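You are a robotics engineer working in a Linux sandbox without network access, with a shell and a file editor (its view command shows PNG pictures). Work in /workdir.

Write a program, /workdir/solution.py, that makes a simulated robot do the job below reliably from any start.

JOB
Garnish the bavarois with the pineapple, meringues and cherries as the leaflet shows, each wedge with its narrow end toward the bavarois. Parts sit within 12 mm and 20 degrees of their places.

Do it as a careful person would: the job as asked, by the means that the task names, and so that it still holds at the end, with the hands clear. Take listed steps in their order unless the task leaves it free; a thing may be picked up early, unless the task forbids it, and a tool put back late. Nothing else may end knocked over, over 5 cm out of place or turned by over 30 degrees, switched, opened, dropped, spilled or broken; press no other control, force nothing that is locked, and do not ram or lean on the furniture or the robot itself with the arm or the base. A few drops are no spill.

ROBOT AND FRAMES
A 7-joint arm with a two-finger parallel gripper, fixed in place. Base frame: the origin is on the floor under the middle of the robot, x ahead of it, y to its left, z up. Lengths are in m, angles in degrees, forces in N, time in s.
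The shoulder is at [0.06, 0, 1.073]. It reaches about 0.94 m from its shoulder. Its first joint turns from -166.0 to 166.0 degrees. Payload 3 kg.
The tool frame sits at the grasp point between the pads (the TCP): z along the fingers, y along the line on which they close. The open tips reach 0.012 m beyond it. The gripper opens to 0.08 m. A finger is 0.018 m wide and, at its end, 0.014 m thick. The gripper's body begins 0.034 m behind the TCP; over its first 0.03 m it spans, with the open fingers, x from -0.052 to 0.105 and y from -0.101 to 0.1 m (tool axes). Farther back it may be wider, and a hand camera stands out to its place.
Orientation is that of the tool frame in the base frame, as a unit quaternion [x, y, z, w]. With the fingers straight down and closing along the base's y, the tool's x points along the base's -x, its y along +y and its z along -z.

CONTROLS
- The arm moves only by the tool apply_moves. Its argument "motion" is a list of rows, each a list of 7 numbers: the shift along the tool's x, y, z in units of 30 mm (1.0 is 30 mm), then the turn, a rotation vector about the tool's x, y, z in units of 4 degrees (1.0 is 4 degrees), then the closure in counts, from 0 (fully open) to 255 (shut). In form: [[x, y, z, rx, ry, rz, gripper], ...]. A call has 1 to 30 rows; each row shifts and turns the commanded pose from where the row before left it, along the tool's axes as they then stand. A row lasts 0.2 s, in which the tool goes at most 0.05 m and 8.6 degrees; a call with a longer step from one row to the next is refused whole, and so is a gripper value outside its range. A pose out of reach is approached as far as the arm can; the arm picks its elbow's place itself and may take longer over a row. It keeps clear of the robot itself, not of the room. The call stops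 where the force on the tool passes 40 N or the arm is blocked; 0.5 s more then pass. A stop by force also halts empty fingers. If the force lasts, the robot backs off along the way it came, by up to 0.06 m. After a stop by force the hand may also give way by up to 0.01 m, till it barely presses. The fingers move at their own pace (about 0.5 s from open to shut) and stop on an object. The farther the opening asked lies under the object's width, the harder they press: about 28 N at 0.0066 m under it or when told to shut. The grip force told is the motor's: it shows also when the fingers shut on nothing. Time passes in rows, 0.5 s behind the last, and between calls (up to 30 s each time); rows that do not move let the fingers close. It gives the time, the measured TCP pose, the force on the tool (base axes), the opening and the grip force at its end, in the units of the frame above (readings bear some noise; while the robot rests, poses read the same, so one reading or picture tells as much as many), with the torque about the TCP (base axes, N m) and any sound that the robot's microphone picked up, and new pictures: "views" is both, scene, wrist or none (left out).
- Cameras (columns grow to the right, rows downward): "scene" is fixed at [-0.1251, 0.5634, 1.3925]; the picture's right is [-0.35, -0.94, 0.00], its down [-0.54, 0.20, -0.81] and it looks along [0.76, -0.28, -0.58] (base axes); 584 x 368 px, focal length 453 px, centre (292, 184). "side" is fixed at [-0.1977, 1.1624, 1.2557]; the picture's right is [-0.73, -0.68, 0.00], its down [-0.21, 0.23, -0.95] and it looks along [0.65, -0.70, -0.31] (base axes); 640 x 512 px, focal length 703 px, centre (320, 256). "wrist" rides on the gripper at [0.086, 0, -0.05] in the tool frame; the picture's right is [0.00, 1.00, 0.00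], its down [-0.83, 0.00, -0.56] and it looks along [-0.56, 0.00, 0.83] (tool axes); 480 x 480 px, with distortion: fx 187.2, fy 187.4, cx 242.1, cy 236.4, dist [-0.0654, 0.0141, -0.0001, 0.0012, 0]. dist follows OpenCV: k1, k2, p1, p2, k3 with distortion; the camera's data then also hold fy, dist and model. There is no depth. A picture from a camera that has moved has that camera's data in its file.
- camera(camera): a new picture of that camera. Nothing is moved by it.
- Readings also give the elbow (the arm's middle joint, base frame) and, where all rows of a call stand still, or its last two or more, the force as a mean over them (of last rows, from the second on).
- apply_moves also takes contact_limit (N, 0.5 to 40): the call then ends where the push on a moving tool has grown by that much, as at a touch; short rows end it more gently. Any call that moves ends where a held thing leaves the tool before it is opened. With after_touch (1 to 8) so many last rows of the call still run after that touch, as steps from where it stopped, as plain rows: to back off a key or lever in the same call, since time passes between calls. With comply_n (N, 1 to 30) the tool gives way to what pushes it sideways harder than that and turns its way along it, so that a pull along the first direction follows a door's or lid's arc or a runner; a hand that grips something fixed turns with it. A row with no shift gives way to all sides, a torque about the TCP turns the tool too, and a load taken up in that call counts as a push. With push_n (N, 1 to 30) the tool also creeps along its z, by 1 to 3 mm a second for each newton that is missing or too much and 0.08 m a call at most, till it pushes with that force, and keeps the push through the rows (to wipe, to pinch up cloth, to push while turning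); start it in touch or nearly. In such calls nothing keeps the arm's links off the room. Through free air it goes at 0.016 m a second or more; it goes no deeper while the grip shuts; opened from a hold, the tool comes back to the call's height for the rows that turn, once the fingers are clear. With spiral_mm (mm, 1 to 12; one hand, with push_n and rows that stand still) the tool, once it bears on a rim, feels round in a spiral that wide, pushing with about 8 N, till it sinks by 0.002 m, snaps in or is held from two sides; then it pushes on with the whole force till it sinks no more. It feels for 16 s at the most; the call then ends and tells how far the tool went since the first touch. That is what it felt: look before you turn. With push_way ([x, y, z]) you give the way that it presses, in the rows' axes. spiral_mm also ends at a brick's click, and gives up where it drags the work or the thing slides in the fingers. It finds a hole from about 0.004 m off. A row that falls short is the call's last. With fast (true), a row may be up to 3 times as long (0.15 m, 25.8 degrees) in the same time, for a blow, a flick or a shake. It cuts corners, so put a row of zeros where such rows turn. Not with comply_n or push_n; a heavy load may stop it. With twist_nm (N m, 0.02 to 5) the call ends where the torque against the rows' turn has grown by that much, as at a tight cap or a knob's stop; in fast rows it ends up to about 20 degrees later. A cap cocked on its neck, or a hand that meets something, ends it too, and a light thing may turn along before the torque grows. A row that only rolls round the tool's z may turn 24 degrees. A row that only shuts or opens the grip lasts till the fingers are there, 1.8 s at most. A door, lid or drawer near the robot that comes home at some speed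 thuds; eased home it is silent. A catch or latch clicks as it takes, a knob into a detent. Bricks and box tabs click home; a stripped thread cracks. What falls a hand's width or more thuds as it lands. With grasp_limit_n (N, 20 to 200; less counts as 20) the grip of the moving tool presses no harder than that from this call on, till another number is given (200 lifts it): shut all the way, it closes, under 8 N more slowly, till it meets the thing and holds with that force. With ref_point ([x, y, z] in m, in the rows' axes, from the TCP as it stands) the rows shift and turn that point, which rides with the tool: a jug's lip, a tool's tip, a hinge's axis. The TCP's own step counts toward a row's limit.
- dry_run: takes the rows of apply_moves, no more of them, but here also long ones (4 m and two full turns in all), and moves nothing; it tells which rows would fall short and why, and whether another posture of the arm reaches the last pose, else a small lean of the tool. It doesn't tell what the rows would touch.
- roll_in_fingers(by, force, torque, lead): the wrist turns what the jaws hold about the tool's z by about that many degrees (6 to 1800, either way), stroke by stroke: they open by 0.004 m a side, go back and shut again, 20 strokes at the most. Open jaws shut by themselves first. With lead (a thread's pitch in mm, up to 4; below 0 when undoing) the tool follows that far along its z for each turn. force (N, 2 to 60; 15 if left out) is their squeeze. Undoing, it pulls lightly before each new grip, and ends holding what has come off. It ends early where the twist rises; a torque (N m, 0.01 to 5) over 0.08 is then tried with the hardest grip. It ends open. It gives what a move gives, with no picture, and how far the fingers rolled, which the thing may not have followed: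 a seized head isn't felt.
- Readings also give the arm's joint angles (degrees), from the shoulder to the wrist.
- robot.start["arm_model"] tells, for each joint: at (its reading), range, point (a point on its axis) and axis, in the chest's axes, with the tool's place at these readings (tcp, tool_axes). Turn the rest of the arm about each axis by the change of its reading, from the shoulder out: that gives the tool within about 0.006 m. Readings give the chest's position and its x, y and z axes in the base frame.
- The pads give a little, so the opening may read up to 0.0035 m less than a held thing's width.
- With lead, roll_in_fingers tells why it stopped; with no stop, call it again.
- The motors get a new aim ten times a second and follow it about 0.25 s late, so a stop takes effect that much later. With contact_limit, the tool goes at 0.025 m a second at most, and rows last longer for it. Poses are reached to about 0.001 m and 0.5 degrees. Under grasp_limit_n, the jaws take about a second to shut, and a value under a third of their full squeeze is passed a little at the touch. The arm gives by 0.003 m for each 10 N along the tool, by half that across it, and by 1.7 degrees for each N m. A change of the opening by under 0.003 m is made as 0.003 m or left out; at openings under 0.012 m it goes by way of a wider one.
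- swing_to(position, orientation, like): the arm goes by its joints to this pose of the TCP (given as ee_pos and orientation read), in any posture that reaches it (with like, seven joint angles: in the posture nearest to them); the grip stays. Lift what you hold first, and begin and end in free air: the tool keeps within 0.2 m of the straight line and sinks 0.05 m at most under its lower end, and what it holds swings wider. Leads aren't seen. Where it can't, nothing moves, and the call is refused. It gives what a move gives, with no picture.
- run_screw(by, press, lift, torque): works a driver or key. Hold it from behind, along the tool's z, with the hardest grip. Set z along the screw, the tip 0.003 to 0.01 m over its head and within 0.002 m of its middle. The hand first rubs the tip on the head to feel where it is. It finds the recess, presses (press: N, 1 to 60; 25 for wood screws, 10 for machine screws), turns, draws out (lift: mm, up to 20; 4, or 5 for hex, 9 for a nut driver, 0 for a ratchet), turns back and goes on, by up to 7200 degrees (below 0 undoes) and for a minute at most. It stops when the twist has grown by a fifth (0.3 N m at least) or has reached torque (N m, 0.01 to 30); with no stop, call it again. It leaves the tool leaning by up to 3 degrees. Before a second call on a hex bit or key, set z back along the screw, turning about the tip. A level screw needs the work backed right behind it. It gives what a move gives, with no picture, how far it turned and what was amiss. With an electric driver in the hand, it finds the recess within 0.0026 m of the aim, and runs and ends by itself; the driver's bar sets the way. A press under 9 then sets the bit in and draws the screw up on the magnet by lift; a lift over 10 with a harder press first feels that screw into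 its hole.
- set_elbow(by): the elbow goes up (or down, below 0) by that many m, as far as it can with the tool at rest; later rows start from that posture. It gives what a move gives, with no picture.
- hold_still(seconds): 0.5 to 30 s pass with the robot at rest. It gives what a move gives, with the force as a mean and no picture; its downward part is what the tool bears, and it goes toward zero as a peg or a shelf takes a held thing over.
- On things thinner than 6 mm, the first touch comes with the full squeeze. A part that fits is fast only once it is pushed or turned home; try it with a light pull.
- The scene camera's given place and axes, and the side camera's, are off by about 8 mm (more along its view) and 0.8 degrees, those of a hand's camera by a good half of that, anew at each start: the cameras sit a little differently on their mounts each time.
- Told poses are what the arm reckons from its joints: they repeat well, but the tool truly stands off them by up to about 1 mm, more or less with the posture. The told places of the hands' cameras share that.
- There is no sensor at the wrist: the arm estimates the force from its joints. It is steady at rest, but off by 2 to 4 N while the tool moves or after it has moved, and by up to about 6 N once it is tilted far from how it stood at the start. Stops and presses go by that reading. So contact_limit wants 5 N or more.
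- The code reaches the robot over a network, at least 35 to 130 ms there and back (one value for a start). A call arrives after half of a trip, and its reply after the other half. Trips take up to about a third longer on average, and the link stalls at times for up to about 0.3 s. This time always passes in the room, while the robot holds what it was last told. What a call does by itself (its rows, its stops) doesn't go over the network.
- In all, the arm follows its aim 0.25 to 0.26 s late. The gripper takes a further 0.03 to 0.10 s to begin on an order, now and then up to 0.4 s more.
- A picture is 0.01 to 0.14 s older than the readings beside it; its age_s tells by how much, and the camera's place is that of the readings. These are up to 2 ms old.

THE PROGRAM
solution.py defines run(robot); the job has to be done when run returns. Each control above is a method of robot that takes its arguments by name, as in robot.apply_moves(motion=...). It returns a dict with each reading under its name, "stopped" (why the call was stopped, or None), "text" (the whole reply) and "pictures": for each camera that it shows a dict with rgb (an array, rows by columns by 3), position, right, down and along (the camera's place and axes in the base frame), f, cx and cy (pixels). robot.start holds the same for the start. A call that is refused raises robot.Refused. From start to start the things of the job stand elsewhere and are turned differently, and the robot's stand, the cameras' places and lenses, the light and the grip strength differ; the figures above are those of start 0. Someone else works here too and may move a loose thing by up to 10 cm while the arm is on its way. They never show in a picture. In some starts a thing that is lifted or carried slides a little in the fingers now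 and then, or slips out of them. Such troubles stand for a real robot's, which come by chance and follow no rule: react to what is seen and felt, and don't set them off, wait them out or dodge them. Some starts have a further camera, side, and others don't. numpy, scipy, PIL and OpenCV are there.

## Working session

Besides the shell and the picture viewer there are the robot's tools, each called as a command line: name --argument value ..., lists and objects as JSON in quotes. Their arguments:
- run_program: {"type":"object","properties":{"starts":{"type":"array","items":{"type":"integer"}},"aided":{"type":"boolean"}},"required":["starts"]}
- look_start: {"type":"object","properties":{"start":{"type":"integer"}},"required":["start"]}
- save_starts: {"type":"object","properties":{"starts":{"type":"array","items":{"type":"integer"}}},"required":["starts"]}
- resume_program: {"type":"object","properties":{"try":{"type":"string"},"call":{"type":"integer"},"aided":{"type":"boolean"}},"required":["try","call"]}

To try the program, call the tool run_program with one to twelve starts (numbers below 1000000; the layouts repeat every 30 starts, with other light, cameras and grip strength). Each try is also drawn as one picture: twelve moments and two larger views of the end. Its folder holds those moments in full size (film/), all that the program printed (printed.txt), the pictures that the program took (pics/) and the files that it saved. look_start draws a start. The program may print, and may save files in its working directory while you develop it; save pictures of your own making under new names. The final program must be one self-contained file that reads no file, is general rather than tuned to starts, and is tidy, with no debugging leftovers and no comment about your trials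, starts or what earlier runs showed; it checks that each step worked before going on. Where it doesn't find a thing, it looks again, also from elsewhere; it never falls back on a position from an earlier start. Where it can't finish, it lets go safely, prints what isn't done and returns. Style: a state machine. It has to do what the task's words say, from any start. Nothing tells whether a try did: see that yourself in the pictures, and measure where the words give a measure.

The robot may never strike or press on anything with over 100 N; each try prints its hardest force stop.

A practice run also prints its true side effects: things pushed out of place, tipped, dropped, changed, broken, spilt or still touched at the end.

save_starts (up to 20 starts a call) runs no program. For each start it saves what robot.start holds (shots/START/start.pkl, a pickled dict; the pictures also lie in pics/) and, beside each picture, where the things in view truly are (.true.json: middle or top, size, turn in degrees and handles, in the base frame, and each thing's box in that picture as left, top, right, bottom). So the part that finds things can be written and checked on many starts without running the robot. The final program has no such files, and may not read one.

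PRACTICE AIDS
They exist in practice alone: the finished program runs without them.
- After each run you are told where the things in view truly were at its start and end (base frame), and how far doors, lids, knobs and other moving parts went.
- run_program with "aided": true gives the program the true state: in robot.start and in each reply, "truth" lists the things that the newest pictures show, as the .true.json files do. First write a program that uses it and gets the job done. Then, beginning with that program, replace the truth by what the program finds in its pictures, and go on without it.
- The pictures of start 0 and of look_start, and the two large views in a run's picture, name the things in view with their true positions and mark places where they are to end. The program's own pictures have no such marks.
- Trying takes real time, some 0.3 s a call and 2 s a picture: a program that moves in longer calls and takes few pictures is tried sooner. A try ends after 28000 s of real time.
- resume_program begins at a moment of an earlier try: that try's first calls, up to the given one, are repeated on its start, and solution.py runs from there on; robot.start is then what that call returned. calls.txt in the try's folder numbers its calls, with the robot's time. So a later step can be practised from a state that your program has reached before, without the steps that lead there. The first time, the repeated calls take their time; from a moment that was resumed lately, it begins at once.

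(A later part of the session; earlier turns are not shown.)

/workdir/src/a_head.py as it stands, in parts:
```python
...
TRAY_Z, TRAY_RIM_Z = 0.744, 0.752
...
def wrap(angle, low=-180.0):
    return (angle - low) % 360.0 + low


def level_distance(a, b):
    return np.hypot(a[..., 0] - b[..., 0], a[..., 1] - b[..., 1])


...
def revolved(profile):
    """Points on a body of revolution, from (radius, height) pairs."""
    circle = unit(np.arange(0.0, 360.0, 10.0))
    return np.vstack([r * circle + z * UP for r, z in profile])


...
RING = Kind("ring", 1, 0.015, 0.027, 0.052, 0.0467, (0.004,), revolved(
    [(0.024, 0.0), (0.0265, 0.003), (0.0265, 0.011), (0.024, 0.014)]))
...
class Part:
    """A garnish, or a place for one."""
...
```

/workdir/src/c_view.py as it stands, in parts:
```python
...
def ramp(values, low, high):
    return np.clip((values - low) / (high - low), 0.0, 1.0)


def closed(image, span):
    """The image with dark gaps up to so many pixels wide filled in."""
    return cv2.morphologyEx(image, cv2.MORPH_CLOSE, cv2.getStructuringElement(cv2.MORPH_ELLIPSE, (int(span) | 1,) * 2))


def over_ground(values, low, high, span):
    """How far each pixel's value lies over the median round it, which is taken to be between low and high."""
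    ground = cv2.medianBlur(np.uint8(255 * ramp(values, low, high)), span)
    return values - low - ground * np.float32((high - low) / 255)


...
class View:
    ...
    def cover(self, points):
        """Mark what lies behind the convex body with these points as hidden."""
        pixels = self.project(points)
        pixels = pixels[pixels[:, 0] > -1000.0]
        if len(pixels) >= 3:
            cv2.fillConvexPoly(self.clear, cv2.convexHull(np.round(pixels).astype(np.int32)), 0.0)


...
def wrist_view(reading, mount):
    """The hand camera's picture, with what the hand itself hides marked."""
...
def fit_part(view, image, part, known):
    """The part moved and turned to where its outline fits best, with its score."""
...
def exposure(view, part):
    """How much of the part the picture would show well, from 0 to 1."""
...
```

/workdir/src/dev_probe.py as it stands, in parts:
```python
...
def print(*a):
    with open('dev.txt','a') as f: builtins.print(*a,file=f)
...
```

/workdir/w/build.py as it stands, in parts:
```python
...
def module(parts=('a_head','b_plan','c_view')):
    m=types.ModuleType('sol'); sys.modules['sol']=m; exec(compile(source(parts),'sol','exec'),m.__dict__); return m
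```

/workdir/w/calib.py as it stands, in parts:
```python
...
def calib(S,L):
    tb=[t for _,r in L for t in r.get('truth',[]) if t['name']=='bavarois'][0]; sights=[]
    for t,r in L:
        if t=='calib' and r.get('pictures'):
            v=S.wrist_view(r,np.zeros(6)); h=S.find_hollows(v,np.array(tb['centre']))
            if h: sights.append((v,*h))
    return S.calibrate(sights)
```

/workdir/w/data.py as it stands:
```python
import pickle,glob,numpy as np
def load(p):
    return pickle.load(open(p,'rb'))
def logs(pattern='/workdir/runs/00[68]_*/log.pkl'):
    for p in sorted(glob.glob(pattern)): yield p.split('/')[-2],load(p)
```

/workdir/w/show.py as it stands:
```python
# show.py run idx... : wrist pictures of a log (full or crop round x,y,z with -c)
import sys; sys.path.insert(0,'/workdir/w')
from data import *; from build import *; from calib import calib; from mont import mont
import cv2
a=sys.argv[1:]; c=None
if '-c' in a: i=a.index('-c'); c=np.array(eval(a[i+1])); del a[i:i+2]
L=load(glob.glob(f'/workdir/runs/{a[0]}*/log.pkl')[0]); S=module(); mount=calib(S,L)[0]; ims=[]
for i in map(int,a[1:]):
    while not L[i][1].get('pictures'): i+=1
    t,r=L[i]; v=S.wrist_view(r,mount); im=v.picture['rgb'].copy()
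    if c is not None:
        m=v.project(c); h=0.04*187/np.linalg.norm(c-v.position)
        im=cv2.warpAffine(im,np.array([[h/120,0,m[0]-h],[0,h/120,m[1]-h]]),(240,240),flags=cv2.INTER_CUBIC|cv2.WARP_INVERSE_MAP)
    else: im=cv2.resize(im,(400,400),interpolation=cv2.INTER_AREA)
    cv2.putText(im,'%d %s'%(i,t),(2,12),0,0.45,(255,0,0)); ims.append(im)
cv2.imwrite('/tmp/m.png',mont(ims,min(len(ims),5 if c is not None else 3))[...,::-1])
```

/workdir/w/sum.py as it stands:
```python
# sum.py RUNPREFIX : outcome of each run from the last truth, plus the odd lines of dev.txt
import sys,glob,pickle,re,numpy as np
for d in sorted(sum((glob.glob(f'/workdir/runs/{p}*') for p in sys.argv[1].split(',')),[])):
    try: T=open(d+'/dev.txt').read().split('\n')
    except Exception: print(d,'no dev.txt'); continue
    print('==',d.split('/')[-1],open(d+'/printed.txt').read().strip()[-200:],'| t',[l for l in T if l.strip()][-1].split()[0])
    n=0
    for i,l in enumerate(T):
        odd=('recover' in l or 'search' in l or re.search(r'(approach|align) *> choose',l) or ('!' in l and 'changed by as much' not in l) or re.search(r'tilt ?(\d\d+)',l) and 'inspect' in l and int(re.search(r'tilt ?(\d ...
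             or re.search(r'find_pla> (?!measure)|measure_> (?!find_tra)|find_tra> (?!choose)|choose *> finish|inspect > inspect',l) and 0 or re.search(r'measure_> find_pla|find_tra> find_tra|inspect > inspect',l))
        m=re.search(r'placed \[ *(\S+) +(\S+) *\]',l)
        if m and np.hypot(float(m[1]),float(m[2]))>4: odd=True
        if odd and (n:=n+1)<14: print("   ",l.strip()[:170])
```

run_program --starts '[23,26,27,28,15,25,4,22,18,29,32,30]' --aided true

```text
start 23: the program ran to its end; ended at 425 s after 250 calls; force stops 0; side effects: none; picture: runs/031_start23/film.png
truly, at the start (base frame, m): pineapple ring middle [0.417, 0.47, 0.751], turned -36.0 degrees; pineapple wedge middle [0.365, 0.322, 0.752], turned -16.0 degrees; meringue middle [0.874, 0.061, 0.757], turned -35.0 degrees; cocktail cherry middle [0.806, -0.037, 0.753], turned -35.0 degrees; pineapple wedge middle [0.292, 0.375, 0.752], turned 64.0 degrees; meringue middle [0.8, 0.112, 0.757], turned -35.0 degrees; cocktail cherry middle [0.732, 0.014, 0.753], turned -35.0 degrees; pineapple wedge middle [0.407, 0.38, 0.752], turned 169.0 degrees; meringue middle [0.839, 0.01, 0.757], turned -35.0 degrees; cocktail cherry middle [0.776, -0.081, 0.753], turned -35.0 degrees; pineapple wedge middle [0.334, 0.433, 0.752], turned -96.0 degrees; meringue middle [0.765, 0.061, 0.757], turned -35.0 degrees; cocktail cherry middle [0.702, -0.029, 0.753], turned -35.0 degrees; bavarois middle [0.589, 0.214, 0.779], turned -45.0 degrees
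truly, at the end (base frame, m): pineapple ring middle [0.588, 0.213, 0.825], turned -66.0 degrees; pineapple wedge middle [0.516, 0.283, 0.756], turned 130.0 degrees; meringue middle [0.589, 0.116, 0.761], turned 18.0 degrees; cocktail cherry middle [0.547, 0.213, 0.822], turned -52.0 degrees; pineapple wedge middle [0.658, 0.284, 0.756], turned 47.0 degrees; meringue middle [0.49, 0.214, 0.761], turned 68.0 degrees; cocktail cherry middle [0.631, 0.214, 0.822], turned -60.0 degrees; pineapple wedge middle [0.658, 0.143, 0.756], turned -45.0 degrees; meringue middle [0.687, 0.214, 0.761], turned -137.0 degrees; cocktail cherry middle [0.588, 0.172, 0.822], turned 17.0 degrees; pineapple wedge middle [0.52, 0.145, 0.756], turned -136.0 degrees; meringue middle [0.589, 0.312, 0.761], turned -2.0 degrees; cocktail cherry middle [0.588, 0.257, 0.823], turned 11.0 degrees; bavarois middle [0.589, 0.214, 0.779], turned -45.0 degrees; baking tray middle [0.373, 0.409, 0.746], turned -36.0 degrees; leaflet middle [0.678, 0.637, 0.873], turned -29.0 degrees
The bavarois is garnished.

start 26: the program ran to its end; ended at 405 s after 237 calls; force stops 0; side effects: none; picture: runs/031_start26/film.png
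truly, at the start (base frame, m): pineapple ring middle [0.002, 0.584, 0.751], turned -17.0 degrees; pineapple wedge middle [0.002, 0.428, 0.752], turned 3.0 degrees; meringue middle [0.654, 0.603, 0.757], turned 10.0 degrees; cocktail cherry middle [0.674, 0.486, 0.753], turned 10.0 degrees; pineapple wedge middle [-0.085, 0.454, 0.752], turned 83.0 degrees; meringue middle [0.565, 0.588, 0.757], turned 10.0 degrees; cocktail cherry middle [0.585, 0.471, 0.753], turned 10.0 degrees; pineapple wedge middle [0.023, 0.497, 0.752], turned -172.0 degrees; meringue middle [0.664, 0.542, 0.757], turned 10.0 degrees; cocktail cherry middle [0.683, 0.434, 0.753], turned 10.0 degrees; pineapple wedge middle [-0.064, 0.523, 0.752], turned -77.0 degrees; meringue middle [0.576, 0.527, 0.757], turned 10.0 degrees; cocktail cherry middle [0.594, 0.419, 0.753], turned 10.0 degrees; bavarois middle [0.315, 0.518, 0.779], turned 0.0 degrees; baking tray middle [0.624, 0.512, 0.746], turned 10.0 degrees
truly, at the end (base frame, m): pineapple ring middle [0.315, 0.517, 0.825], turned -27.0 degrees; pineapple wedge middle [0.413, 0.517, 0.756], turned -5.0 degrees; meringue middle [0.386, 0.446, 0.761], turned 70.0 degrees; cocktail cherry middle [0.285, 0.547, 0.822], turned -44.0 degrees; pineapple wedge middle [0.218, 0.517, 0.756], turned 179.0 degrees; meringue middle [0.384, 0.584, 0.761], turned 111.0 degrees; cocktail cherry middle [0.345, 0.547, 0.822], turned -6.0 degrees; pineapple wedge middle [0.315, 0.615, 0.756], turned 90.0 degrees; meringue middle [0.247, 0.449, 0.761], turned 12.0 degrees; cocktail cherry middle [0.286, 0.489, 0.822], turned -33.0 degrees; pineapple wedge middle [0.315, 0.42, 0.756], turned -88.0 degrees; meringue middle [0.245, 0.587, 0.761], turned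 6.0 degrees; cocktail cherry middle [0.344, 0.489, 0.822], turned 61.0 degrees; bavarois middle [0.315, 0.518, 0.779], turned 0.0 degrees; baking tray middle [-0.02, 0.513, 0.746], turned -17.0 degrees; leaflet middle [0.019, 0.849, 0.873], turned -2.0 degrees
The bavarois is garnished.

start 27: the program ran to its end; ended at 429 s after 243 calls; force stops 0; side effects: none; picture: runs/031_start27/film.png
truly, at the start (base frame, m): pineapple ring middle [0.005, 0.638, 0.751], turned 15.0 degrees; pineapple wedge middle [0.088, 0.505, 0.752], turned 35.0 degrees; meringue middle [0.621, 0.642, 0.757], turned 1.0 degrees; cocktail cherry middle [0.623, 0.523, 0.753], turned 1.0 degrees; pineapple wedge middle [0.001, 0.482, 0.752], turned 115.0 degrees; meringue middle [0.531, 0.64, 0.757], turned 1.0 degrees; cocktail cherry middle [0.533, 0.521, 0.753], turned 1.0 degrees; pineapple wedge middle [0.069, 0.574, 0.752], turned -140.0 degrees; meringue middle [0.622, 0.58, 0.757], turned 1.0 degrees; cocktail cherry middle [0.623, 0.47, 0.753], turned 1.0 degrees; pineapple wedge middle [-0.018, 0.551, 0.752], turned -45.0 degrees; meringue middle [0.532, 0.578, 0.757], turned 1.0 degrees; cocktail cherry middle [0.533, 0.468, 0.753], turned 1.0 degrees; baking tray middle [0.025, 0.566, 0.746], turned 15.0 degrees; bavarois middle [0.315, 0.568, 0.779], turned 0.0 degrees
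truly, at the end (base frame, m): pineapple ring middle [0.315, 0.568, 0.825], turned -7.0 degrees; pineapple wedge middle [0.412, 0.567, 0.756], turned -2.0 degrees; meringue middle [0.383, 0.499, 0.761], turned 93.0 degrees; cocktail cherry middle [0.286, 0.538, 0.822], turned -20.0 degrees; pineapple wedge middle [0.218, 0.567, 0.756], turned -179.0 degrees; meringue middle [0.384, 0.635, 0.761], turned 166.0 degrees; cocktail cherry middle [0.286, 0.598, 0.822], turned 67.0 degrees; pineapple wedge middle [0.314, 0.663, 0.756], turned 89.0 degrees; meringue middle [0.246, 0.636, 0.761], turned -82.0 degrees; cocktail cherry middle [0.344, 0.538, 0.822], turned 61.0 degrees; pineapple wedge middle [0.315, 0.471, 0.756], turned -90.0 degrees; meringue middle [0.246, 0.498, 0.761], turned 94.0 degrees; cocktail cherry middle [0.346, 0.598, 0.822], turned -32.0 degrees; bavarois middle [0.315, 0.568, 0.779], turned 0.0 degrees; baking tray middle [0.577, 0.556, 0.746], turned 1.0 degrees; leaflet middle [0.21, 0.837, 0.873], turned 2.0 degrees
The bavarois is garnished.

start 28: the program ran to its end; ended at 424 s after 242 calls; force stops 0; side effects: none; picture: runs/031_start28/film.png
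truly, at the start (base frame, m): pineapple ring middle [0.549, 0.051, 0.751], turned -85.0 degrees; pineapple wedge middle [0.403, -0.007, 0.752], turned -65.0 degrees; meringue middle [0.557, -0.598, 0.757], turned -77.0 degrees; cocktail cherry middle [0.441, -0.625, 0.753], turned -77.0 degrees; pineapple wedge middle [0.395, 0.083, 0.752], turned 15.0 degrees; meringue middle [0.536, -0.51, 0.757], turned -77.0 degrees; cocktail cherry middle [0.42, -0.538, 0.753], turned -77.0 degrees; pineapple wedge middle [0.475, 0.0, 0.752], turned 120.0 degrees; meringue middle [0.497, -0.612, 0.757], turned -77.0 degrees; cocktail cherry middle [0.39, -0.638, 0.753], turned -77.0 degrees; pineapple wedge middle [0.467, 0.089, 0.752], turned -145.0 degrees; meringue middle [0.476, -0.525, 0.757], turned -77.0 degrees; cocktail cherry middle [0.369, -0.55, 0.753], turned -77.0 degrees
truly, at the end (base frame, m): pineapple ring middle [0.467, -0.263, 0.825], turned -117.0 degrees; pineapple wedge middle [0.565, -0.265, 0.756], turned 0.0 degrees; meringue middle [0.399, -0.332, 0.761], turned -63.0 degrees; cocktail cherry middle [0.439, -0.294, 0.822], turned 3.0 degrees; pineapple wedge middle [0.469, -0.362, 0.756], turned -93.0 degrees; meringue middle [0.536, -0.195, 0.761], turned -44.0 degrees; cocktail cherry middle [0.439, -0.236, 0.822], turned -90.0 degrees; pineapple wedge middle [0.466, -0.17, 0.756], turned 91.0 degrees; meringue middle [0.398, -0.196, 0.761], turned 8.0 degrees; cocktail cherry middle [0.499, -0.295, 0.822], turned -123.0 degrees; pineapple wedge middle [0.371, -0.264, 0.756], turned 178.0 degrees; meringue middle [0.539, -0.335, 0.761], turned -90.0 degrees; cocktail cherry middle [0.498, -0.235, 0.822], turned -36.0 degrees; bavarois middle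 [0.468, -0.265, 0.779], turned -90.0 degrees; leaflet middle [0.765, -0.041, 0.873], turned -88.0 degrees; baking tray middle [0.474, 0.045, 0.746], turned -85.0 degrees
The bavarois is garnished.

start 15: the program ran to its end; ended at 472 s after 265 calls; force stops 0; side effects: none; picture: runs/031_start15/film.png
truly, at the start (base frame, m): pineapple ring middle [0.488, 0.567, 0.751], turned -57.0 degrees; pineapple wedge middle [0.387, 0.447, 0.752], turned -37.0 degrees; meringue middle [0.913, 0.166, 0.757], turned -40.0 degrees; cocktail cherry middle [0.836, 0.075, 0.753], turned -40.0 degrees; pineapple wedge middle [0.338, 0.523, 0.752], turned 43.0 degrees; meringue middle [0.844, 0.224, 0.757], turned -40.0 degrees; cocktail cherry middle [0.767, 0.133, 0.753], turned -40.0 degrees; pineapple wedge middle [0.447, 0.487, 0.752], turned 148.0 degrees; meringue middle [0.873, 0.119, 0.757], turned -40.0 degrees; cocktail cherry middle [0.802, 0.034, 0.753], turned -40.0 degrees; pineapple wedge middle [0.398, 0.562, 0.752], turned -117.0 degrees; meringue middle [0.804, 0.176, 0.757], turned -40.0 degrees; cocktail cherry middle [0.733, 0.092, 0.753], turned -40.0 degrees; bavarois middle [0.624, 0.32, 0.779], turned -45.0 degrees; baking tray middle [0.425, 0.526, 0.746], turned -57.0 degrees
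truly, at the end (base frame, m): pineapple ring middle [0.625, 0.321, 0.825], turned -56.0 degrees; pineapple wedge middle [0.694, 0.251, 0.756], turned -45.0 degrees; meringue middle [0.626, 0.22, 0.761], turned 38.0 degrees; cocktail cherry middle [0.583, 0.32, 0.822], turned 173.0 degrees; pineapple wedge middle [0.554, 0.389, 0.756], turned 135.0 degrees; meringue middle [0.722, 0.32, 0.761], turned 120.0 degrees; cocktail cherry middle [0.624, 0.362, 0.822], turned 20.0 degrees; pineapple wedge middle [0.556, 0.25, 0.756], turned -134.0 degrees; meringue middle [0.624, 0.417, 0.761], turned -129.0 degrees; cocktail cherry middle [0.625, 0.278, 0.822], turned 15.0 degrees; pineapple wedge middle [0.694, 0.391, 0.756], turned 45.0 degrees; meringue middle [0.525, 0.319, 0.761], turned 0.0 degrees; cocktail cherry middle [0.667, 0.319, 0.822], turned -75.0 degrees; bavarois middle [0.624, 0.32, 0.779], turned -45.0 degrees; baking tray middle [0.824, 0.13, 0.746], turned -40.0 degrees; white pizza box right side middle [0.663, 0.272, 0.556], turned to 0.0 degrees (shut 90.0, open 0.0)
truly, parts that move: white pizza box right back ear turns from 90 (shut) to 0 (open) degrees: 0 at the start, 0 to 0 on the way, 0 at the end; white pizza box right front ear turns from 90 (shut) to 0 (open) degrees: -0 at the start, -0 to -0 on the way, -0 at the end; white pizza box right side turns from 90 (shut) to 0 (open) degrees: 0 at the start, 0 to 0 on the way, 0 at the end; white pizza box front wall turns from 90 (shut) to 0 (open) degrees: -0 at the start, -0 to -0 on the way, -0 at the end; white pizza box right lid wing turns from 90 (shut) to 0 (open) degrees: 0 at the start, 0 to 0 on the way, 0 at the end; white pizza box lid turns from 90 (shut) to 0 (open) degrees: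 0 at the start, 0 to 0 on the way, 0 at the end; white pizza box back wall turns from 90 (shut) to 0 (open) degrees: -0 at the start, -0 to -0 on the way, -0 at the end
The bavarois is garnished.

start 25: the program ran to its end; ended at 431 s after 242 calls; force stops 0; side effects: none; picture: runs/031_start25/film.png
truly, at the start (base frame, m): pineapple ring middle [0.531, 0.026, 0.751], turned -78.0 degrees; pineapple wedge middle [0.395, -0.05, 0.752], turned -58.0 degrees; meringue middle [0.554, -0.589, 0.757], turned -88.0 degrees; cocktail cherry middle [0.435, -0.592, 0.753], turned -88.0 degrees; pineapple wedge middle [0.375, 0.038, 0.752], turned 22.0 degrees; meringue middle [0.552, -0.499, 0.757], turned -88.0 degrees; cocktail cherry middle [0.433, -0.502, 0.753], turned -88.0 degrees; pineapple wedge middle [0.465, -0.035, 0.752], turned 127.0 degrees; meringue middle [0.492, -0.591, 0.757], turned -88.0 degrees; cocktail cherry middle [0.382, -0.594, 0.753], turned -88.0 degrees; pineapple wedge middle [0.446, 0.053, 0.752], turned -138.0 degrees; meringue middle [0.49, -0.501, 0.757], turned -88.0 degrees; cocktail cherry middle [0.38, -0.504, 0.753], turned -88.0 degrees; bavarois middle [0.468, -0.265, 0.779], turned -90.0 degrees; baking tray middle [0.458, 0.01, 0.746], turned -78.0 degrees; leaflet middle [0.758, -0.155, 0.873], turned -100.0 degrees
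truly, at the end (base frame, m): pineapple ring middle [0.468, -0.266, 0.825], turned -115.0 degrees; pineapple wedge middle [0.468, -0.168, 0.756], turned 90.0 degrees; meringue middle [0.398, -0.196, 0.761], turned 15.0 degrees; cocktail cherry middle [0.497, -0.295, 0.822], turned -94.0 degrees; pineapple wedge middle [0.467, -0.363, 0.756], turned -91.0 degrees; meringue middle [0.397, -0.335, 0.761], turned 129.0 degrees; cocktail cherry middle [0.498, -0.236, 0.822], turned -11.0 degrees; pineapple wedge middle [0.566, -0.265, 0.756], turned -1.0 degrees; meringue middle [0.536, -0.196, 0.761], turned -88.0 degrees; cocktail cherry middle [0.438, -0.295, 0.822], turned -28.0 degrees; pineapple wedge middle [0.371, -0.265, 0.756], turned 179.0 degrees; meringue middle [0.537, -0.336, 0.761], turned -133.0 degrees; cocktail cherry middle [0.439, -0.235, 0.822], turned -116.0 degrees; bavarois middle [0.468, -0.265, 0.779], turned -90.0 degrees; leaflet middle [0.758, -0.155, 0.873], turned -100.0 degrees; baking tray middle [0.468, -0.546, 0.746], turned -88.0 degrees
The bavarois is garnished.

start 4: the program ran to its end; ended at 454 s after 264 calls; force stops 0; side effects: none; picture: runs/031_start4/film.png
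truly, at the start (base frame, m): pineapple ring middle [0.024, 0.597, 0.751], turned -4.0 degrees; pineapple wedge middle [0.058, 0.444, 0.752], turned 16.0 degrees; meringue middle [0.649, 0.62, 0.757], turned 8.0 degrees; cocktail cherry middle [0.666, 0.502, 0.753], turned 8.0 degrees; pineapple wedge middle [-0.032, 0.451, 0.752], turned 96.0 degrees; meringue middle [0.56, 0.607, 0.757], turned 8.0 degrees; cocktail cherry middle [0.577, 0.49, 0.753], turned 8.0 degrees; pineapple wedge middle [0.063, 0.515, 0.752], turned -159.0 degrees; meringue middle [0.658, 0.559, 0.757], turned 8.0 degrees; cocktail cherry middle [0.673, 0.45, 0.753], turned 8.0 degrees; pineapple wedge middle [-0.027, 0.522, 0.752], turned -64.0 degrees; meringue middle [0.569, 0.546, 0.757], turned 8.0 degrees; cocktail cherry middle [0.584, 0.437, 0.753], turned 8.0 degrees
truly, at the end (base frame, m): pineapple ring middle [0.315, 0.517, 0.825], turned -26.0 degrees; pineapple wedge middle [0.313, 0.618, 0.756], turned 90.0 degrees; meringue middle [0.385, 0.45, 0.761], turned 99.0 degrees; cocktail cherry middle [0.345, 0.489, 0.822], turned -57.0 degrees; pineapple wedge middle [0.215, 0.52, 0.756], turned 179.0 degrees; meringue middle [0.246, 0.589, 0.761], turned -165.0 degrees; cocktail cherry middle [0.344, 0.548, 0.822], turned -9.0 degrees; pineapple wedge middle [0.413, 0.52, 0.756], turned -1.0 degrees; meringue middle [0.385, 0.589, 0.761], turned -169.0 degrees; cocktail cherry middle [0.285, 0.489, 0.822], turned -37.0 degrees; pineapple wedge middle [0.315, 0.421, 0.756], turned -86.0 degrees; meringue middle [0.246, 0.45, 0.761], turned 96.0 degrees; cocktail cherry middle [0.286, 0.548, 0.822], turned 54.0 degrees; bavarois middle [0.315, 0.518, 0.779], turned 0.0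 degrees; baking tray middle [0.018, 0.522, 0.746], turned -4.0 degrees; leaflet middle [0.117, 0.816, 0.873], turned -8.0 degrees
The bavarois is garnished.

start 22: the program ran to its end; ended at 517 s after 284 calls; force stops 0; side effects: none; picture: runs/031_start22/film.png
truly, at the start (base frame, m): pineapple ring middle [0.011, 0.645, 0.751], turned 5.0 degrees; pineapple wedge middle [0.069, 0.499, 0.752], turned 25.0 degrees; meringue middle [0.608, 0.64, 0.757], turned 0.0 degrees; cocktail cherry middle [0.608, 0.521, 0.753], turned 0.0 degrees; pineapple wedge middle [-0.02, 0.491, 0.752], turned 105.0 degrees; meringue middle [0.518, 0.641, 0.757], turned 0.0 degrees; cocktail cherry middle [0.518, 0.522, 0.753], turned 0.0 degrees; pineapple wedge middle [0.063, 0.571, 0.752], turned -150.0 degrees; meringue middle [0.608, 0.578, 0.757], turned 0.0 degrees; cocktail cherry middle [0.607, 0.468, 0.753], turned 0.0 degrees; pineapple wedge middle [-0.027, 0.563, 0.752], turned -55.0 degrees; meringue middle [0.518, 0.579, 0.757], turned 0.0 degrees; cocktail cherry middle [0.517, 0.469, 0.753], turned 0.0 degrees; bavarois middle [0.315, 0.568, 0.779], turned 0.0 degrees; baking tray middle [0.563, 0.556, 0.746], turned 0.0 degrees
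truly, at the end (base frame, m): pineapple ring middle [0.317, 0.569, 0.825], turned -17.0 degrees; pineapple wedge middle [0.315, 0.663, 0.756], turned 85.0 degrees; meringue middle [0.386, 0.498, 0.761], turned 99.0 degrees; cocktail cherry middle [0.345, 0.597, 0.822], turned -26.0 degrees; pineapple wedge middle [0.415, 0.569, 0.756], turned -4.0 degrees; meringue middle [0.385, 0.635, 0.761], turned 165.0 degrees; cocktail cherry middle [0.286, 0.597, 0.822], turned 65.0 degrees; pineapple wedge middle [0.219, 0.568, 0.756], turned 177.0 degrees; meringue middle [0.247, 0.637, 0.761], turned -83.0 degrees; cocktail cherry middle [0.286, 0.538, 0.822], turned -30.0 degrees; pineapple wedge middle [0.316, 0.468, 0.756], turned -90.0 degrees; meringue middle [0.246, 0.498, 0.761], turned 100.0 degrees; cocktail cherry middle [0.345, 0.538, 0.822], turned 55.0 degrees; bavarois middle [0.315, 0.568, 0.779], turned 0.0 degrees; baking tray middle [0.563, 0.556, 0.746], turned 0.0 degrees; leaflet middle [0.159, 0.837, 0.873], turned -5.0 degrees
truly, parts that move: white pizza box right back ear turns from 90 (shut) to 0 (open) degrees: 0 at the start, 0 to 0 on the way, 0 at the end; white pizza box right front ear turns from 90 (shut) to 0 (open) degrees: -0 at the start, -0 to -0 on the way, -0 at the end; white pizza box right side turns from 90 (shut) to 0 (open) degrees: 0 at the start, 0 to 0 on the way, 0 at the end
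The bavarois is garnished.

start 18: the program ran to its end; ended at 404 s after 233 calls; force stops 0; side effects: none; picture: runs/031_start18/film.png
truly, at the start (base frame, m): pineapple ring middle [0.429, 0.483, 0.751], turned -30.0 degrees; pineapple wedge middle [0.393, 0.33, 0.752], turned -10.0 degrees; meringue middle [0.892, 0.04, 0.757], turned -20.0 degrees; cocktail cherry middle [0.852, -0.071, 0.753], turned -20.0 degrees; pineapple wedge middle [0.315, 0.375, 0.752], turned 70.0 degrees; meringue middle [0.808, 0.071, 0.757], turned -20.0 degrees; cocktail cherry middle [0.767, -0.041, 0.753], turned -20.0 degrees; pineapple wedge middle [0.429, 0.393, 0.752], turned 175.0 degrees; meringue middle [0.871, -0.018, 0.757], turned -20.0 degrees; cocktail cherry middle [0.834, -0.121, 0.753], turned -20.0 degrees; pineapple wedge middle [0.351, 0.438, 0.752], turned -90.0 degrees; meringue middle [0.787, 0.013, 0.757], turned -20.0 degrees; cocktail cherry middle [0.749, -0.091, 0.753], turned -20.0 degrees
truly, at the end (base frame, m): pineapple ring middle [0.589, 0.214, 0.825], turned -54.0 degrees; pineapple wedge middle [0.521, 0.282, 0.756], turned 133.0 degrees; meringue middle [0.589, 0.114, 0.761], turned 27.0 degrees; cocktail cherry middle [0.59, 0.255, 0.823], turned 44.0 degrees; pineapple wedge middle [0.657, 0.146, 0.756], turned -45.0 degrees; meringue middle [0.687, 0.214, 0.761], turned -111.0 degrees; cocktail cherry middle [0.547, 0.213, 0.822], turned -45.0 degrees; pineapple wedge middle [0.659, 0.283, 0.756], turned 45.0 degrees; meringue middle [0.59, 0.313, 0.761], turned -86.0 degrees; cocktail cherry middle [0.631, 0.214, 0.822], turned -73.0 degrees; pineapple wedge middle [0.521, 0.146, 0.756], turned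 -133.0 degrees; meringue middle [0.492, 0.214, 0.761], turned 88.0 degrees; cocktail cherry middle [0.589, 0.172, 0.822], turned 6.0 degrees; bavarois middle [0.589, 0.214, 0.779], turned -45.0 degrees; leaflet middle [0.674, 0.515, 0.873], turned -47.0 degrees; baking tray middle [0.821, -0.024, 0.746], turned -20.0 degrees
The bavarois is garnished.

start 29: the program ran to its end; ended at 399 s after 237 calls; force stops 0; side effects: none; picture: runs/031_start29/film.png
truly, at the start (base frame, m): pineapple ring middle [0.417, 0.478, 0.751], turned -35.0 degrees; pineapple wedge middle [0.366, 0.329, 0.752], turned -15.0 degrees; meringue middle [0.887, 0.057, 0.757], turned -40.0 degrees; cocktail cherry middle [0.811, -0.034, 0.753], turned -40.0 degrees; pineapple wedge middle [0.293, 0.382, 0.752], turned 65.0 degrees; meringue middle [0.818, 0.115, 0.757], turned -40.0 degrees; cocktail cherry middle [0.742, 0.024, 0.753], turned -40.0 degrees; pineapple wedge middle [0.408, 0.388, 0.752], turned 170.0 degrees; meringue middle [0.848, 0.01, 0.757], turned -40.0 degrees; cocktail cherry middle [0.777, -0.075, 0.753], turned -40.0 degrees; pineapple wedge middle [0.335, 0.44, 0.752], turned -95.0 degrees; meringue middle [0.778, 0.067, 0.757], turned -40.0 degrees; cocktail cherry middle [0.708, -0.017, 0.753], turned -40.0 degrees; baking tray middle [0.373, 0.417, 0.746], turned -35.0 degrees
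truly, at the end (base frame, m): pineapple ring middle [0.587, 0.215, 0.825], turned -61.0 degrees; pineapple wedge middle [0.521, 0.284, 0.756], turned 136.0 degrees; meringue middle [0.588, 0.116, 0.761], turned 21.0 degrees; cocktail cherry middle [0.547, 0.215, 0.822], turned -58.0 degrees; pineapple wedge middle [0.656, 0.282, 0.756], turned 45.0 degrees; meringue middle [0.491, 0.216, 0.761], turned 53.0 degrees; cocktail cherry middle [0.588, 0.172, 0.822], turned 14.0 degrees; pineapple wedge middle [0.657, 0.149, 0.756], turned -46.0 degrees; meringue middle [0.588, 0.312, 0.761], turned -129.0 degrees; cocktail cherry middle [0.588, 0.257, 0.822], turned 14.0 degrees; pineapple wedge middle [0.518, 0.146, 0.756], turned -134.0 degrees; meringue middle [0.683, 0.216, 0.761], turned -135.0 degrees; cocktail cherry middle [0.631, 0.215, 0.822], turned -75.0 degrees; bavarois middle [0.589, 0.214, 0.779], turned -45.0 degrees; baking tray middle [0.373, 0.417, 0.746], turned -35.0 degrees; leaflet middle [0.592, 0.607, 0.873], turned -42.0 degrees
The bavarois is garnished.

start 32: the program ran to its end; ended at 430 s after 243 calls; force stops 0; side effects: none; picture: runs/031_start32/film.png
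truly, at the start (base frame, m): pineapple ring middle [0.338, 0.486, 0.751], turned -66.0 degrees; pineapple wedge middle [0.218, 0.384, 0.752], turned -46.0 degrees; meringue middle [0.803, 0.035, 0.757], turned -46.0 degrees; cocktail cherry middle [0.718, -0.048, 0.753], turned -46.0 degrees; pineapple wedge middle [0.182, 0.467, 0.752], turned 34.0 degrees; meringue middle [0.741, 0.1, 0.757], turned -46.0 degrees; cocktail cherry middle [0.655, 0.017, 0.753], turned -46.0 degrees; pineapple wedge middle [0.284, 0.413, 0.752], turned 139.0 degrees; meringue middle [0.759, -0.008, 0.757], turned -46.0 degrees; cocktail cherry middle [0.679, -0.084, 0.753], turned -46.0 degrees; pineapple wedge middle [0.248, 0.496, 0.752], turned -126.0 degrees; meringue middle [0.696, 0.057, 0.757], turned -46.0 degrees; cocktail cherry middle [0.617, -0.02, 0.753], turned -46.0 degrees; baking tray middle [0.269, 0.456, 0.746], turned -66.0 degrees; leaflet middle [0.616, 0.546, 0.873], turned -55.0 degrees; bavarois middle [0.518, 0.214, 0.779], turned -45.0 degrees
truly, at the end (base frame, m): pineapple ring middle [0.518, 0.213, 0.825], turned -62.0 degrees; pineapple wedge middle [0.449, 0.148, 0.756], turned -133.0 degrees; meringue middle [0.422, 0.216, 0.761], turned 66.0 degrees; cocktail cherry middle [0.56, 0.214, 0.822], turned -64.0 degrees; pineapple wedge middle [0.452, 0.283, 0.756], turned 136.0 degrees; meringue middle [0.52, 0.313, 0.761], turned -5.0 degrees; cocktail cherry middle [0.519, 0.173, 0.822], turned 15.0 degrees; pineapple wedge middle [0.585, 0.145, 0.756], turned -46.0 degrees; meringue middle [0.617, 0.214, 0.761], turned -92.0 degrees; cocktail cherry middle [0.476, 0.215, 0.822], turned -78.0 degrees; pineapple wedge middle [0.588, 0.282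, 0.756], turned 46.0 degrees; meringue middle [0.518, 0.117, 0.761], turned -135.0 degrees; cocktail cherry middle [0.519, 0.256, 0.822], turned 14.0 degrees; bavarois middle [0.518, 0.214, 0.779], turned -45.0 degrees; baking tray middle [0.711, 0.008, 0.746], turned -46.0 degrees; leaflet middle [0.616, 0.546, 0.873], turned -55.0 degrees
The bavarois is garnished.

start 30: the program ran to its end; ended at 454 s after 258 calls; force stops 0; side effects: none; picture: runs/031_start30/film.png
truly, at the start (base frame, m): pineapple ring middle [0.448, 0.523, 0.751], turned -28.0 degrees; pineapple wedge middle [0.418, 0.369, 0.752], turned -8.0 degrees; meringue middle [0.921, 0.074, 0.757], turned -35.0 degrees; cocktail cherry middle [0.853, -0.023, 0.753], turned -35.0 degrees; pineapple wedge middle [0.338, 0.411, 0.752], turned 72.0 degrees; meringue middle [0.848, 0.126, 0.757], turned -35.0 degrees; cocktail cherry middle [0.779, 0.028, 0.753], turned -35.0 degrees; pineapple wedge middle [0.451, 0.433, 0.752], turned 177.0 degrees; meringue middle [0.886, 0.023, 0.757], turned -35.0 degrees; cocktail cherry middle [0.823, -0.067, 0.753], turned -35.0 degrees; pineapple wedge middle [0.372, 0.475, 0.752], turned -88.0 degrees; meringue middle [0.812, 0.075, 0.757], turned -35.0 degrees; cocktail cherry middle [0.749, -0.015, 0.753], turned -35.0 degrees; bavarois middle [0.624, 0.25, 0.779], turned -45.0 degrees
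truly, at the end (base frame, m): pineapple ring middle [0.625, 0.25, 0.825], turned -58.0 degrees; pineapple wedge middle [0.694, 0.18, 0.756], turned -45.0 degrees; meringue middle [0.624, 0.152, 0.761], turned 51.0 degrees; cocktail cherry middle [0.624, 0.292, 0.822], turned 39.0 degrees; pineapple wedge middle [0.555, 0.318, 0.756], turned 136.0 degrees; meringue middle [0.526, 0.249, 0.761], turned -69.0 degrees; cocktail cherry middle [0.582, 0.249, 0.822], turned -57.0 degrees; pineapple wedge middle [0.692, 0.318, 0.756], turned 46.0 degrees; meringue middle [0.625, 0.348, 0.761], turned -125.0 degrees; cocktail cherry middle [0.667, 0.249, 0.822], turned -75.0 degrees; pineapple wedge middle [0.555, 0.181, 0.756], turned -136.0 degrees; meringue middle [0.722, 0.249, 0.761], turned -125.0 degrees; cocktail cherry middle [0.624, 0.208, 0.822], turned 9.0 degrees; bavarois middle [0.624, 0.25, 0.779], turned -45.0 degrees; leaflet middle [0.745, 0.59, 0.873], turned -63.0 degrees; baking tray middle [0.413, 0.457, 0.746], turned -28.0 degrees
truly, parts that move: white pizza box right front ear turns from 90 (shut) to 0 (open) degrees: -0 at the start, -0 to -0 on the way, -0 at the end; white pizza box right back ear turns from 90 (shut) to 0 (open) degrees: 0 at the start, 0 to 0 on the way, 0 at the end; white pizza box right side turns from 90 (shut) to 0 (open) degrees: 0 at the start, 0 to 0 on the way, 0 at the end
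The bavarois is garnished.
```

```bash
cd /workdir && python3 w/sum.py 031 | cut -c1-200; ls runs/031_start30 runs/031_start30/film | tr '\n' ' '
```

```text
== 031_start15 The bavarois is garnished. | t 472
    99   49 approach> choose   err [ 2.4 -0.8] y0 n 4414
    104   51 approach> choose   err [-0.1  2.6] y106 n 4414
    179   86 approach> choose   err [ 23.7 -57.2] n 4414
== 031_start18 The bavarois is garnished. | t 404
== 031_start22 The bavarois is garnished. | t 517
    101   51 approach> choose   err [-1.8 -0.7] y2 n 4314
    106   53 approach> choose   err [-4.3  1. ] y109 n 4314
    138   69 approach> choose   err [-1.   0.2] y-1 n 4314
    145   71 approach> choose   err [-4.3  1. ] y108 n 4314
    150   73 approach> choose   err [-1.   0.6] y0 n 4314
    158   75 approach> choose   err [-4.7  1. ] y108 n 4314
    217  110 choose  > search
    233  110 search  > choose    n 4414
== 031_start23 The bavarois is garnished. | t 424
    128   65 approach> choose   err [ 1.7 -0.6] y0 n 4414
    135   67 approach> choose   err [-0.8  2.7] y107 n 4414
== 031_start25 The bavarois is garnished. | t 431
    204  104 grasp   > recover  open 27.6/0.2 rel [-0.1 -0.1  4.2] tilt 0
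    210  110 recover > choose    n 4414
== 031_start26 The bavarois is garnished. | t 405
== 031_start27 The bavarois is garnished. | t 429
== 031_start28 The bavarois is garnished. | t 424
== 031_start29 The bavarois is garnished. | t 399
== 031_start30 The bavarois is garnished. | t 453
== 031_start32 The bavarois is garnished. | t 430
    49   21 approach> choose   err [ 44.5 -25.2] y-3 n 3414
    49   23 choose  > search
    52   23 search  > choose    n 4414
== 031_start4 The bavarois is garnished. | t 454
runs/031_start30: calls.txt dev.txt film film.png log.pkl pics printed.txt solution.py  runs/031_start30/film: 00_0s.png 01_29s.png 02_55s.png 03_81s.png 04_110s.png 05_132s.png 06_169s.png 07_206s.png 08_256s.png 09_319s.png 10_376s.png 11_454s.png 
```

```bash
cd /workdir && grep -h "choose  > approach" runs/031_start15/dev.txt | sed -n 3,5p | cut -c1-130; grep -h "choose  > approach" runs/031_start22/dev.txt | sed -n 3,9p| cut -c1-130;  grep -h "choose  > approach" runs/031_start23/dev.txt | sed -n 4,6p| cut -c1-130
```

```text
   93   49 choose  > approach wedge [0.396 0.563 0.744] -> [0.556 0.25  0.748] cost 0.87 lean -20 h 19.4 turn 3 18
   99   51 choose  > approach wedge [0.398 0.559 0.744] -> [0.693 0.39  0.748] cost 0.94 lean 12 h 18.6 turn 78 13
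  104   53 choose  > approach wedge [0.447 0.487 0.744] -> [0.556 0.25  0.748] cost 0.96 lean -20 h 19.4 turn -83 18
   96   51 choose  > approach wedge [-0.025  0.564  0.744] -> [0.316 0.47  0.748] cost 0.91 lean -20 h 19.4 turn 24 28
  101   53 choose  > approach wedge [-0.023  0.562  0.744] -> [0.316 0.666 0.748] cost 0.94 lean 12 h 18.6 turn 97 20
  106   55 choose  > approach wedge [0.07  0.499 0.744] -> [0.316 0.666 0.748] cost 0.99 lean 12 h 18.6 turn -61 20
  133   69 choose  > approach wedge [-0.026  0.563  0.744] -> [0.316 0.47  0.748] cost 1.40 lean -20 h 19.4 turn 27 28
  138   71 choose  > approach wedge [-0.023  0.562  0.744] -> [0.316 0.47  0.748] cost 0.95 lean -20 h 19.4 turn -81 28
  145   73 choose  > approach wedge [-0.026  0.562  0.744] -> [0.316 0.47  0.748] cost 1.90 lean -20 h 19.4 turn 25 28
  150   75 choose  > approach wedge [-0.022  0.562  0.744] -> [0.316 0.47  0.748] cost 1.45 lean -20 h 19.4 turn -80 28
  124   65 choose  > approach wedge [0.332 0.434 0.744] -> [0.519 0.145 0.748] cost 1.08 lean -20 h 19.4 turn 26 27
  128   67 choose  > approach wedge [0.335 0.43  0.744] -> [0.519 0.145 0.748] cost 1.06 lean -20 h 19.4 turn -80 27
  135   70 choose  > approach wedge [0.333 0.433 0.744] -> [0.519 0.145 0.748] cost 1.57 lean -20 h 19.4 turn 27 27
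```

```bash
cd /workdir && python3 w/t_like.py 031_start15:49:0.398,0.562 031_start15:51:0.398,0.562 031_start22:51:-0.027,0.563 031_start22:53:-0.027,0.563 031_start23:65:0.334,0.433 031_start23:67:0.334,0.433 && cp /tmp/m.png /tmp/m1.png && python3 w/show.py 031_start22 51 53 && python3 -c "
import cv2,numpy as np
a,b=cv2.imread('/tmp/m1.png'),cv2.imread('/tmp/m.png')
w=max(a.shape[1],b.shape[1]); f=lambda x:np.pad(x,((0,0),(0,w-x.shape[1]),(0,0)))
cv2.imwrite('/tmp/m.png',np.vstack([f(a),f(b)]))"
```

```text
031_start15:49:0.398,0.562 0.72 [ 0.  -2.5] -106
031_start15:51:0.398,0.562 0.69 [-1.2 -0.4] 3
031_start22:51:-0.027,0.563 0.72 [ 4.2 -0.9] -108
031_start22:53:-0.027,0.563 0.82 [0.8 0. ] 1
031_start23:65:0.334,0.433 0.74 [ 0.8 -2.9] -108
031_start23:67:0.334,0.433 0.72 [-1.2  0. ] 2
```

View /tmp/m.png

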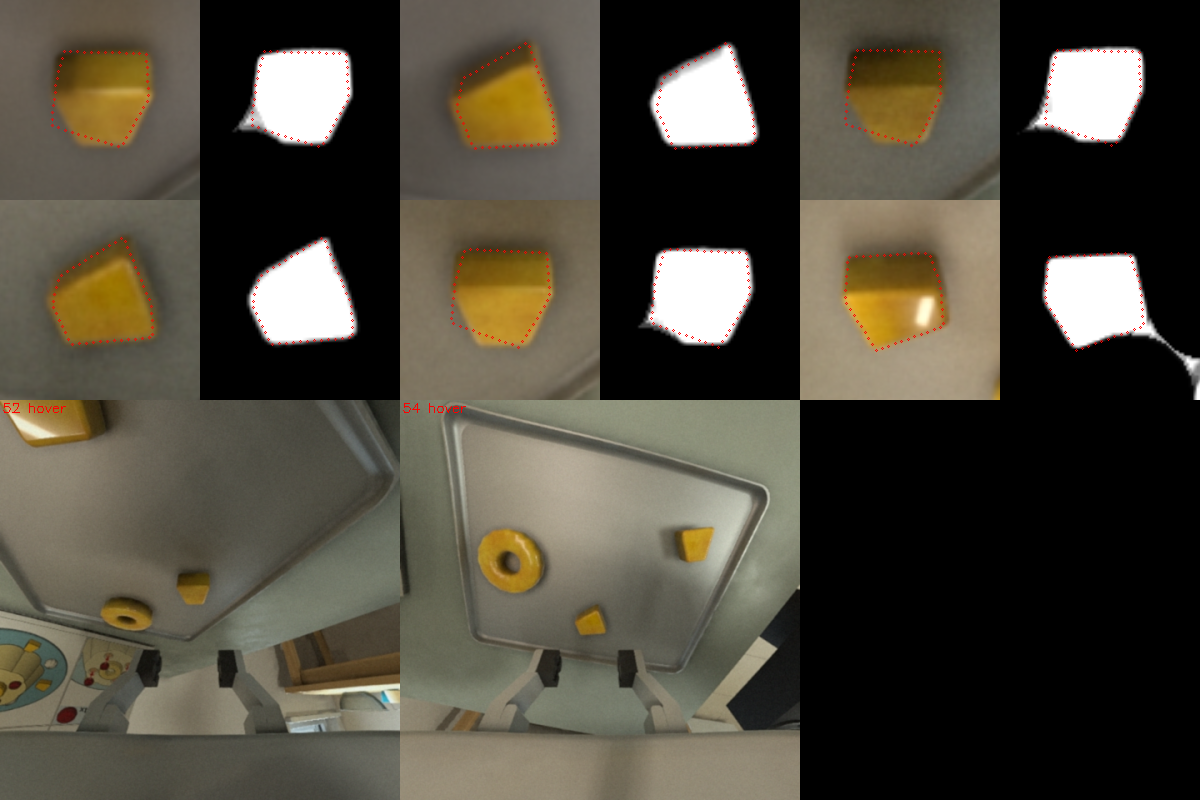

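```bash
cd /workdir && cat > w/mkwedges.py <<'E'
# collects wedge sightings with truth into /tmp/wedges.pkl
import sys; sys.path.insert(0,'/workdir/w')
from data import *; from build import *; from calib import calib
S=module(); out=[]
for p in sorted(sum((glob.glob(f'/workdir/runs/{p}*/log.pkl') for p in '017,027,030,031'.split(',')),[])):
    L=load(p); mount,site,e=calib(S,L); n=0
    for i,(t,r) in enumerate(L):
        if not r.get('pictures') or t not in('hover','near','check','tray'): continue
        if t=='check':
            n+=1
            if n not in(4,9): continue
        v=S.wrist_view(r,mount); v.cover(site.pos+S.revolved([(S.FOOT_RADIUS-0.002,S.PLATE_Z),(S.TOP_RADIUS+0.001,S.TOP_Z)])); ws=[]
        for th in r['truth']:
            if 'wedge' not in th['name'] or th['tilt']>3: continue
            part=S.Part(S.WEDGE,np.array(th['centre'])-0.008*S.UP,th['yaw'])
            if S.exposure(v,part)>0.9 and (t in('check','tray') or S.level_distance(part.pos,np.array(r['ee_pos']))<0.12): ws.append((part.pos,part.yaw))
        if ws: out.append((p.split('/')[-2],i,t,{k:r[k] for k in('pictures','orientation','opening','ee_pos')},mount,site.pos,ws))
pickle.dump(out,open('/tmp/wedges.pkl','wb')); print(len(out),sum(len(o[-1]) for o in out))
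E
python3 w/mkwedges.py
cat > w/t_w2.py <<'E'
# t_w2.py variants.py : wedge fits without a prior, for each mask in VARIANTS
import sys; sys.path.insert(0,'/workdir/w')
from data import *; from build import *
from multiprocessing import Pool
import cv2; cv2.setNumThreads(1)
S=module(); exec(open(sys.argv[1]).read(),S.__dict__); D=load('/tmp/wedges.pkl')
def one(k):
    run,i,t,r,mount,plate,ws=D[k]; v=S.wrist_view(r,mount); v.cover(plate+S.revolved([(S.FOOT_RADIUS-0.002,S.PLATE_Z),(S.TOP_RADIUS+0.001,S.TOP_Z)])); out=[]
    ims=[f(v)*v.clear for f in S.VARIANTS.values()]
    for pos,yaw in ws:
        row=[]
        for im in ims:
            sc,f=S.fit_part(v,im,S.Part(S.WEDGE,pos+[0.001,-0.001,0]),[]); row.append((sc,1000*S.level_distance(f.pos,pos),abs(S.wrap(f.yaw-yaw))))
        out.append(('%s:%d:%.3f,%.3f'%(run,i,*pos[:2]),t,row))
    return out
R=sum(Pool(2).map(one,range(len(D)),8),[]); pickle.dump(R,open('/tmp/w2.pkl','wb'))
for j,n in enumerate(S.VARIANTS):
    a=np.array([r[2][j] for r in R]); bad=a[:,2]>10
    print(n,'n',len(a),'bad yaw',bad.sum(),'score<.22',(a[:,0]<.22).sum(),'<.14',(a[:,0]<.14).sum(),'p5 score %.2f'%np.percentile(a[:,0],5),'pos p50/p95 %.1f %.1f'%tuple(np.percentile(a[:,1],[50,95])),'yaw p95 %.1f'%np.percentile(a[~bad,2],95),{t:sum(1 for r,b in zip(R,bad) if b and r[1]==t) for t in('hover','near','check','tray')})
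E
cat > /tmp/v.py <<'E'
def parts_(view):
    size = view.picture["f"] * RING.width / (view.position[2] - TRAY_Z)
    span = int(np.clip(2.6 * size, 61, 241)) | 1
    flesh = ramp(over_ground(-view.blue - np.maximum(view.red - 0.4, 0.0), -0.1, 0.6, span), 0.25, 0.65)
    return size,flesh,over_ground(view.light, 2.5, 5.6, span)
def var(k,lo,hi,cap=1000):
    def f(view):
        size,flesh,bright=parts_(view)
        return closed(np.maximum(flesh,ramp(bright,lo,hi)*closed(flesh,min(k*size,cap))),5)
    return f
def hullvar(k):
    def f(view):
        size,flesh,bright=parts_(view); m=np.zeros_like(flesh)
        for c in cv2.findContours(np.uint8(closed(flesh,k*size)>0.5),cv2.RETR_EXTERNAL,cv2.CHAIN_APPROX_SIMPLE)[0]: cv2.fillConvexPoly(m,cv2.convexHull(c),1.0)
        return closed(np.maximum(flesh,ramp(bright,-0.15,0.05)*m),5)
    return f
VARIANTS={'now':var(0.5,-0.15,0.05),'cap25':var(0.5,-0.15,0.05,25),'bright':var(0.5,0.05,0.25),'hull':hullvar(0.06)}
E
time python3 w/t_w2.py /tmp/v.py
```

```text
407 843
now n 843 bad yaw 31 score<.22 10 <.14 6 p5 score 0.48 pos p50/p95 1.2 2.8 yaw p95 3.0 {'hover': 29, 'near': 2, 'check': 0, 'tray': 0}
cap25 n 843 bad yaw 1 score<.22 10 <.14 9 p5 score 0.48 pos p50/p95 1.2 2.4 yaw p95 3.0 {'hover': 1, 'near': 0, 'check': 0, 'tray': 0}
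bright n 843 bad yaw 2 score<.22 10 <.14 5 p5 score 0.49 pos p50/p95 1.2 2.4 yaw p95 3.0 {'hover': 2, 'near': 0, 'check': 0, 'tray': 0}
hull n 843 bad yaw 3 score<.22 15 <.14 10 p5 score 0.47 pos p50/p95 1.2 2.5 yaw p95 3.0 {'hover': 3, 'near': 0, 'check': 0, 'tray': 0}
real	2m34.246s
user	4m59.936s
sys	0m1.066s
```

```bash
cd /workdir && cat > /tmp/t.py <<'E'
import pickle,numpy as np
R=pickle.load(open('/tmp/w2.pkl','rb')); L=[]
for n,t,row in R:
    a=np.array(row)
    if (a[1:3,0]<.25).any() or (a[1:3,2]>10).any(): print(n,t,a[:3].round(2).tolist()); L.append(n)
open('/tmp/args','w').write(' '.join(L[:12]))
E
python3 /tmp/t.py; X="
def likeness(view,kind):
    size = view.picture['f'] * RING.width / (view.position[2] - TRAY_Z)
    span = int(np.clip(2.6 * size, 61, 241)) | 1
    flesh = ramp(over_ground(-view.blue - np.maximum(view.red - 0.4, 0.0), -0.1, 0.6, span), 0.25, 0.65)
    return closed(np.maximum(flesh,ramp(over_ground(view.light, 2.5, 5.6, span),0.05,0.25)*closed(flesh,0.5*size)),5)
" python3 w/t_like.py $(cat /tmp/args) >/dev/null
```

```text
017_start1:22:0.023,0.465 near [[0.28, 1.8, 3.5], [0.22, 2.05, 3.5], [0.28, 2.05, 2.5]]
017_start24:55:0.345,0.459 hover [[0.14, 7.33, 139.0], [0.1, 2.46, 2.5], [0.14, 3.72, 10.0]]
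017_start24:59:0.345,0.459 hover [[0.15, 7.78, 137.5], [0.1, 2.77, 2.5], [0.13, 4.9, 7.0]]
017_start24:63:0.345,0.459 hover [[0.13, 7.33, 139.0], [0.09, 2.38, 2.5], [0.14, 2.46, 2.5]]
017_start24:67:0.345,0.459 hover [[0.12, 7.58, 140.0], [0.12, 3.5, 7.0], [0.15, 4.1, 10.0]]
017_start24:71:0.345,0.459 hover [[0.12, 7.47, 140.0], [0.11, 4.34, 5.5], [0.14, 4.52, 10.0]]
017_start24:75:0.345,0.459 hover [[0.16, 7.05, 140.5], [0.11, 2.46, 2.5], [0.14, 5.57, 107.0]]
017_start24:79:0.345,0.459 hover [[0.13, 7.03, 139.0], [0.12, 3.98, 4.0], [0.15, 3.36, 4.0]]
017_start24:83:0.345,0.459 hover [[0.07, 7.91, 137.5], [0.12, 3.11, 7.0], [0.15, 3.72, 8.5]]
027_start8:42:0.341,0.364 hover [[0.12, 2.76, 102.5], [0.08, 2.76, 102.5], [0.12, 2.36, 102.5]]
027_start8:48:0.307,0.374 near [[0.22, 3.18, 2.0], [0.22, 3.18, 2.0], [0.22, 3.18, 2.0]]
027_start8:48:0.341,0.364 near [[0.23, 1.17, 2.0], [0.23, 1.17, 2.0], [0.23, 1.17, 2.0]]
```

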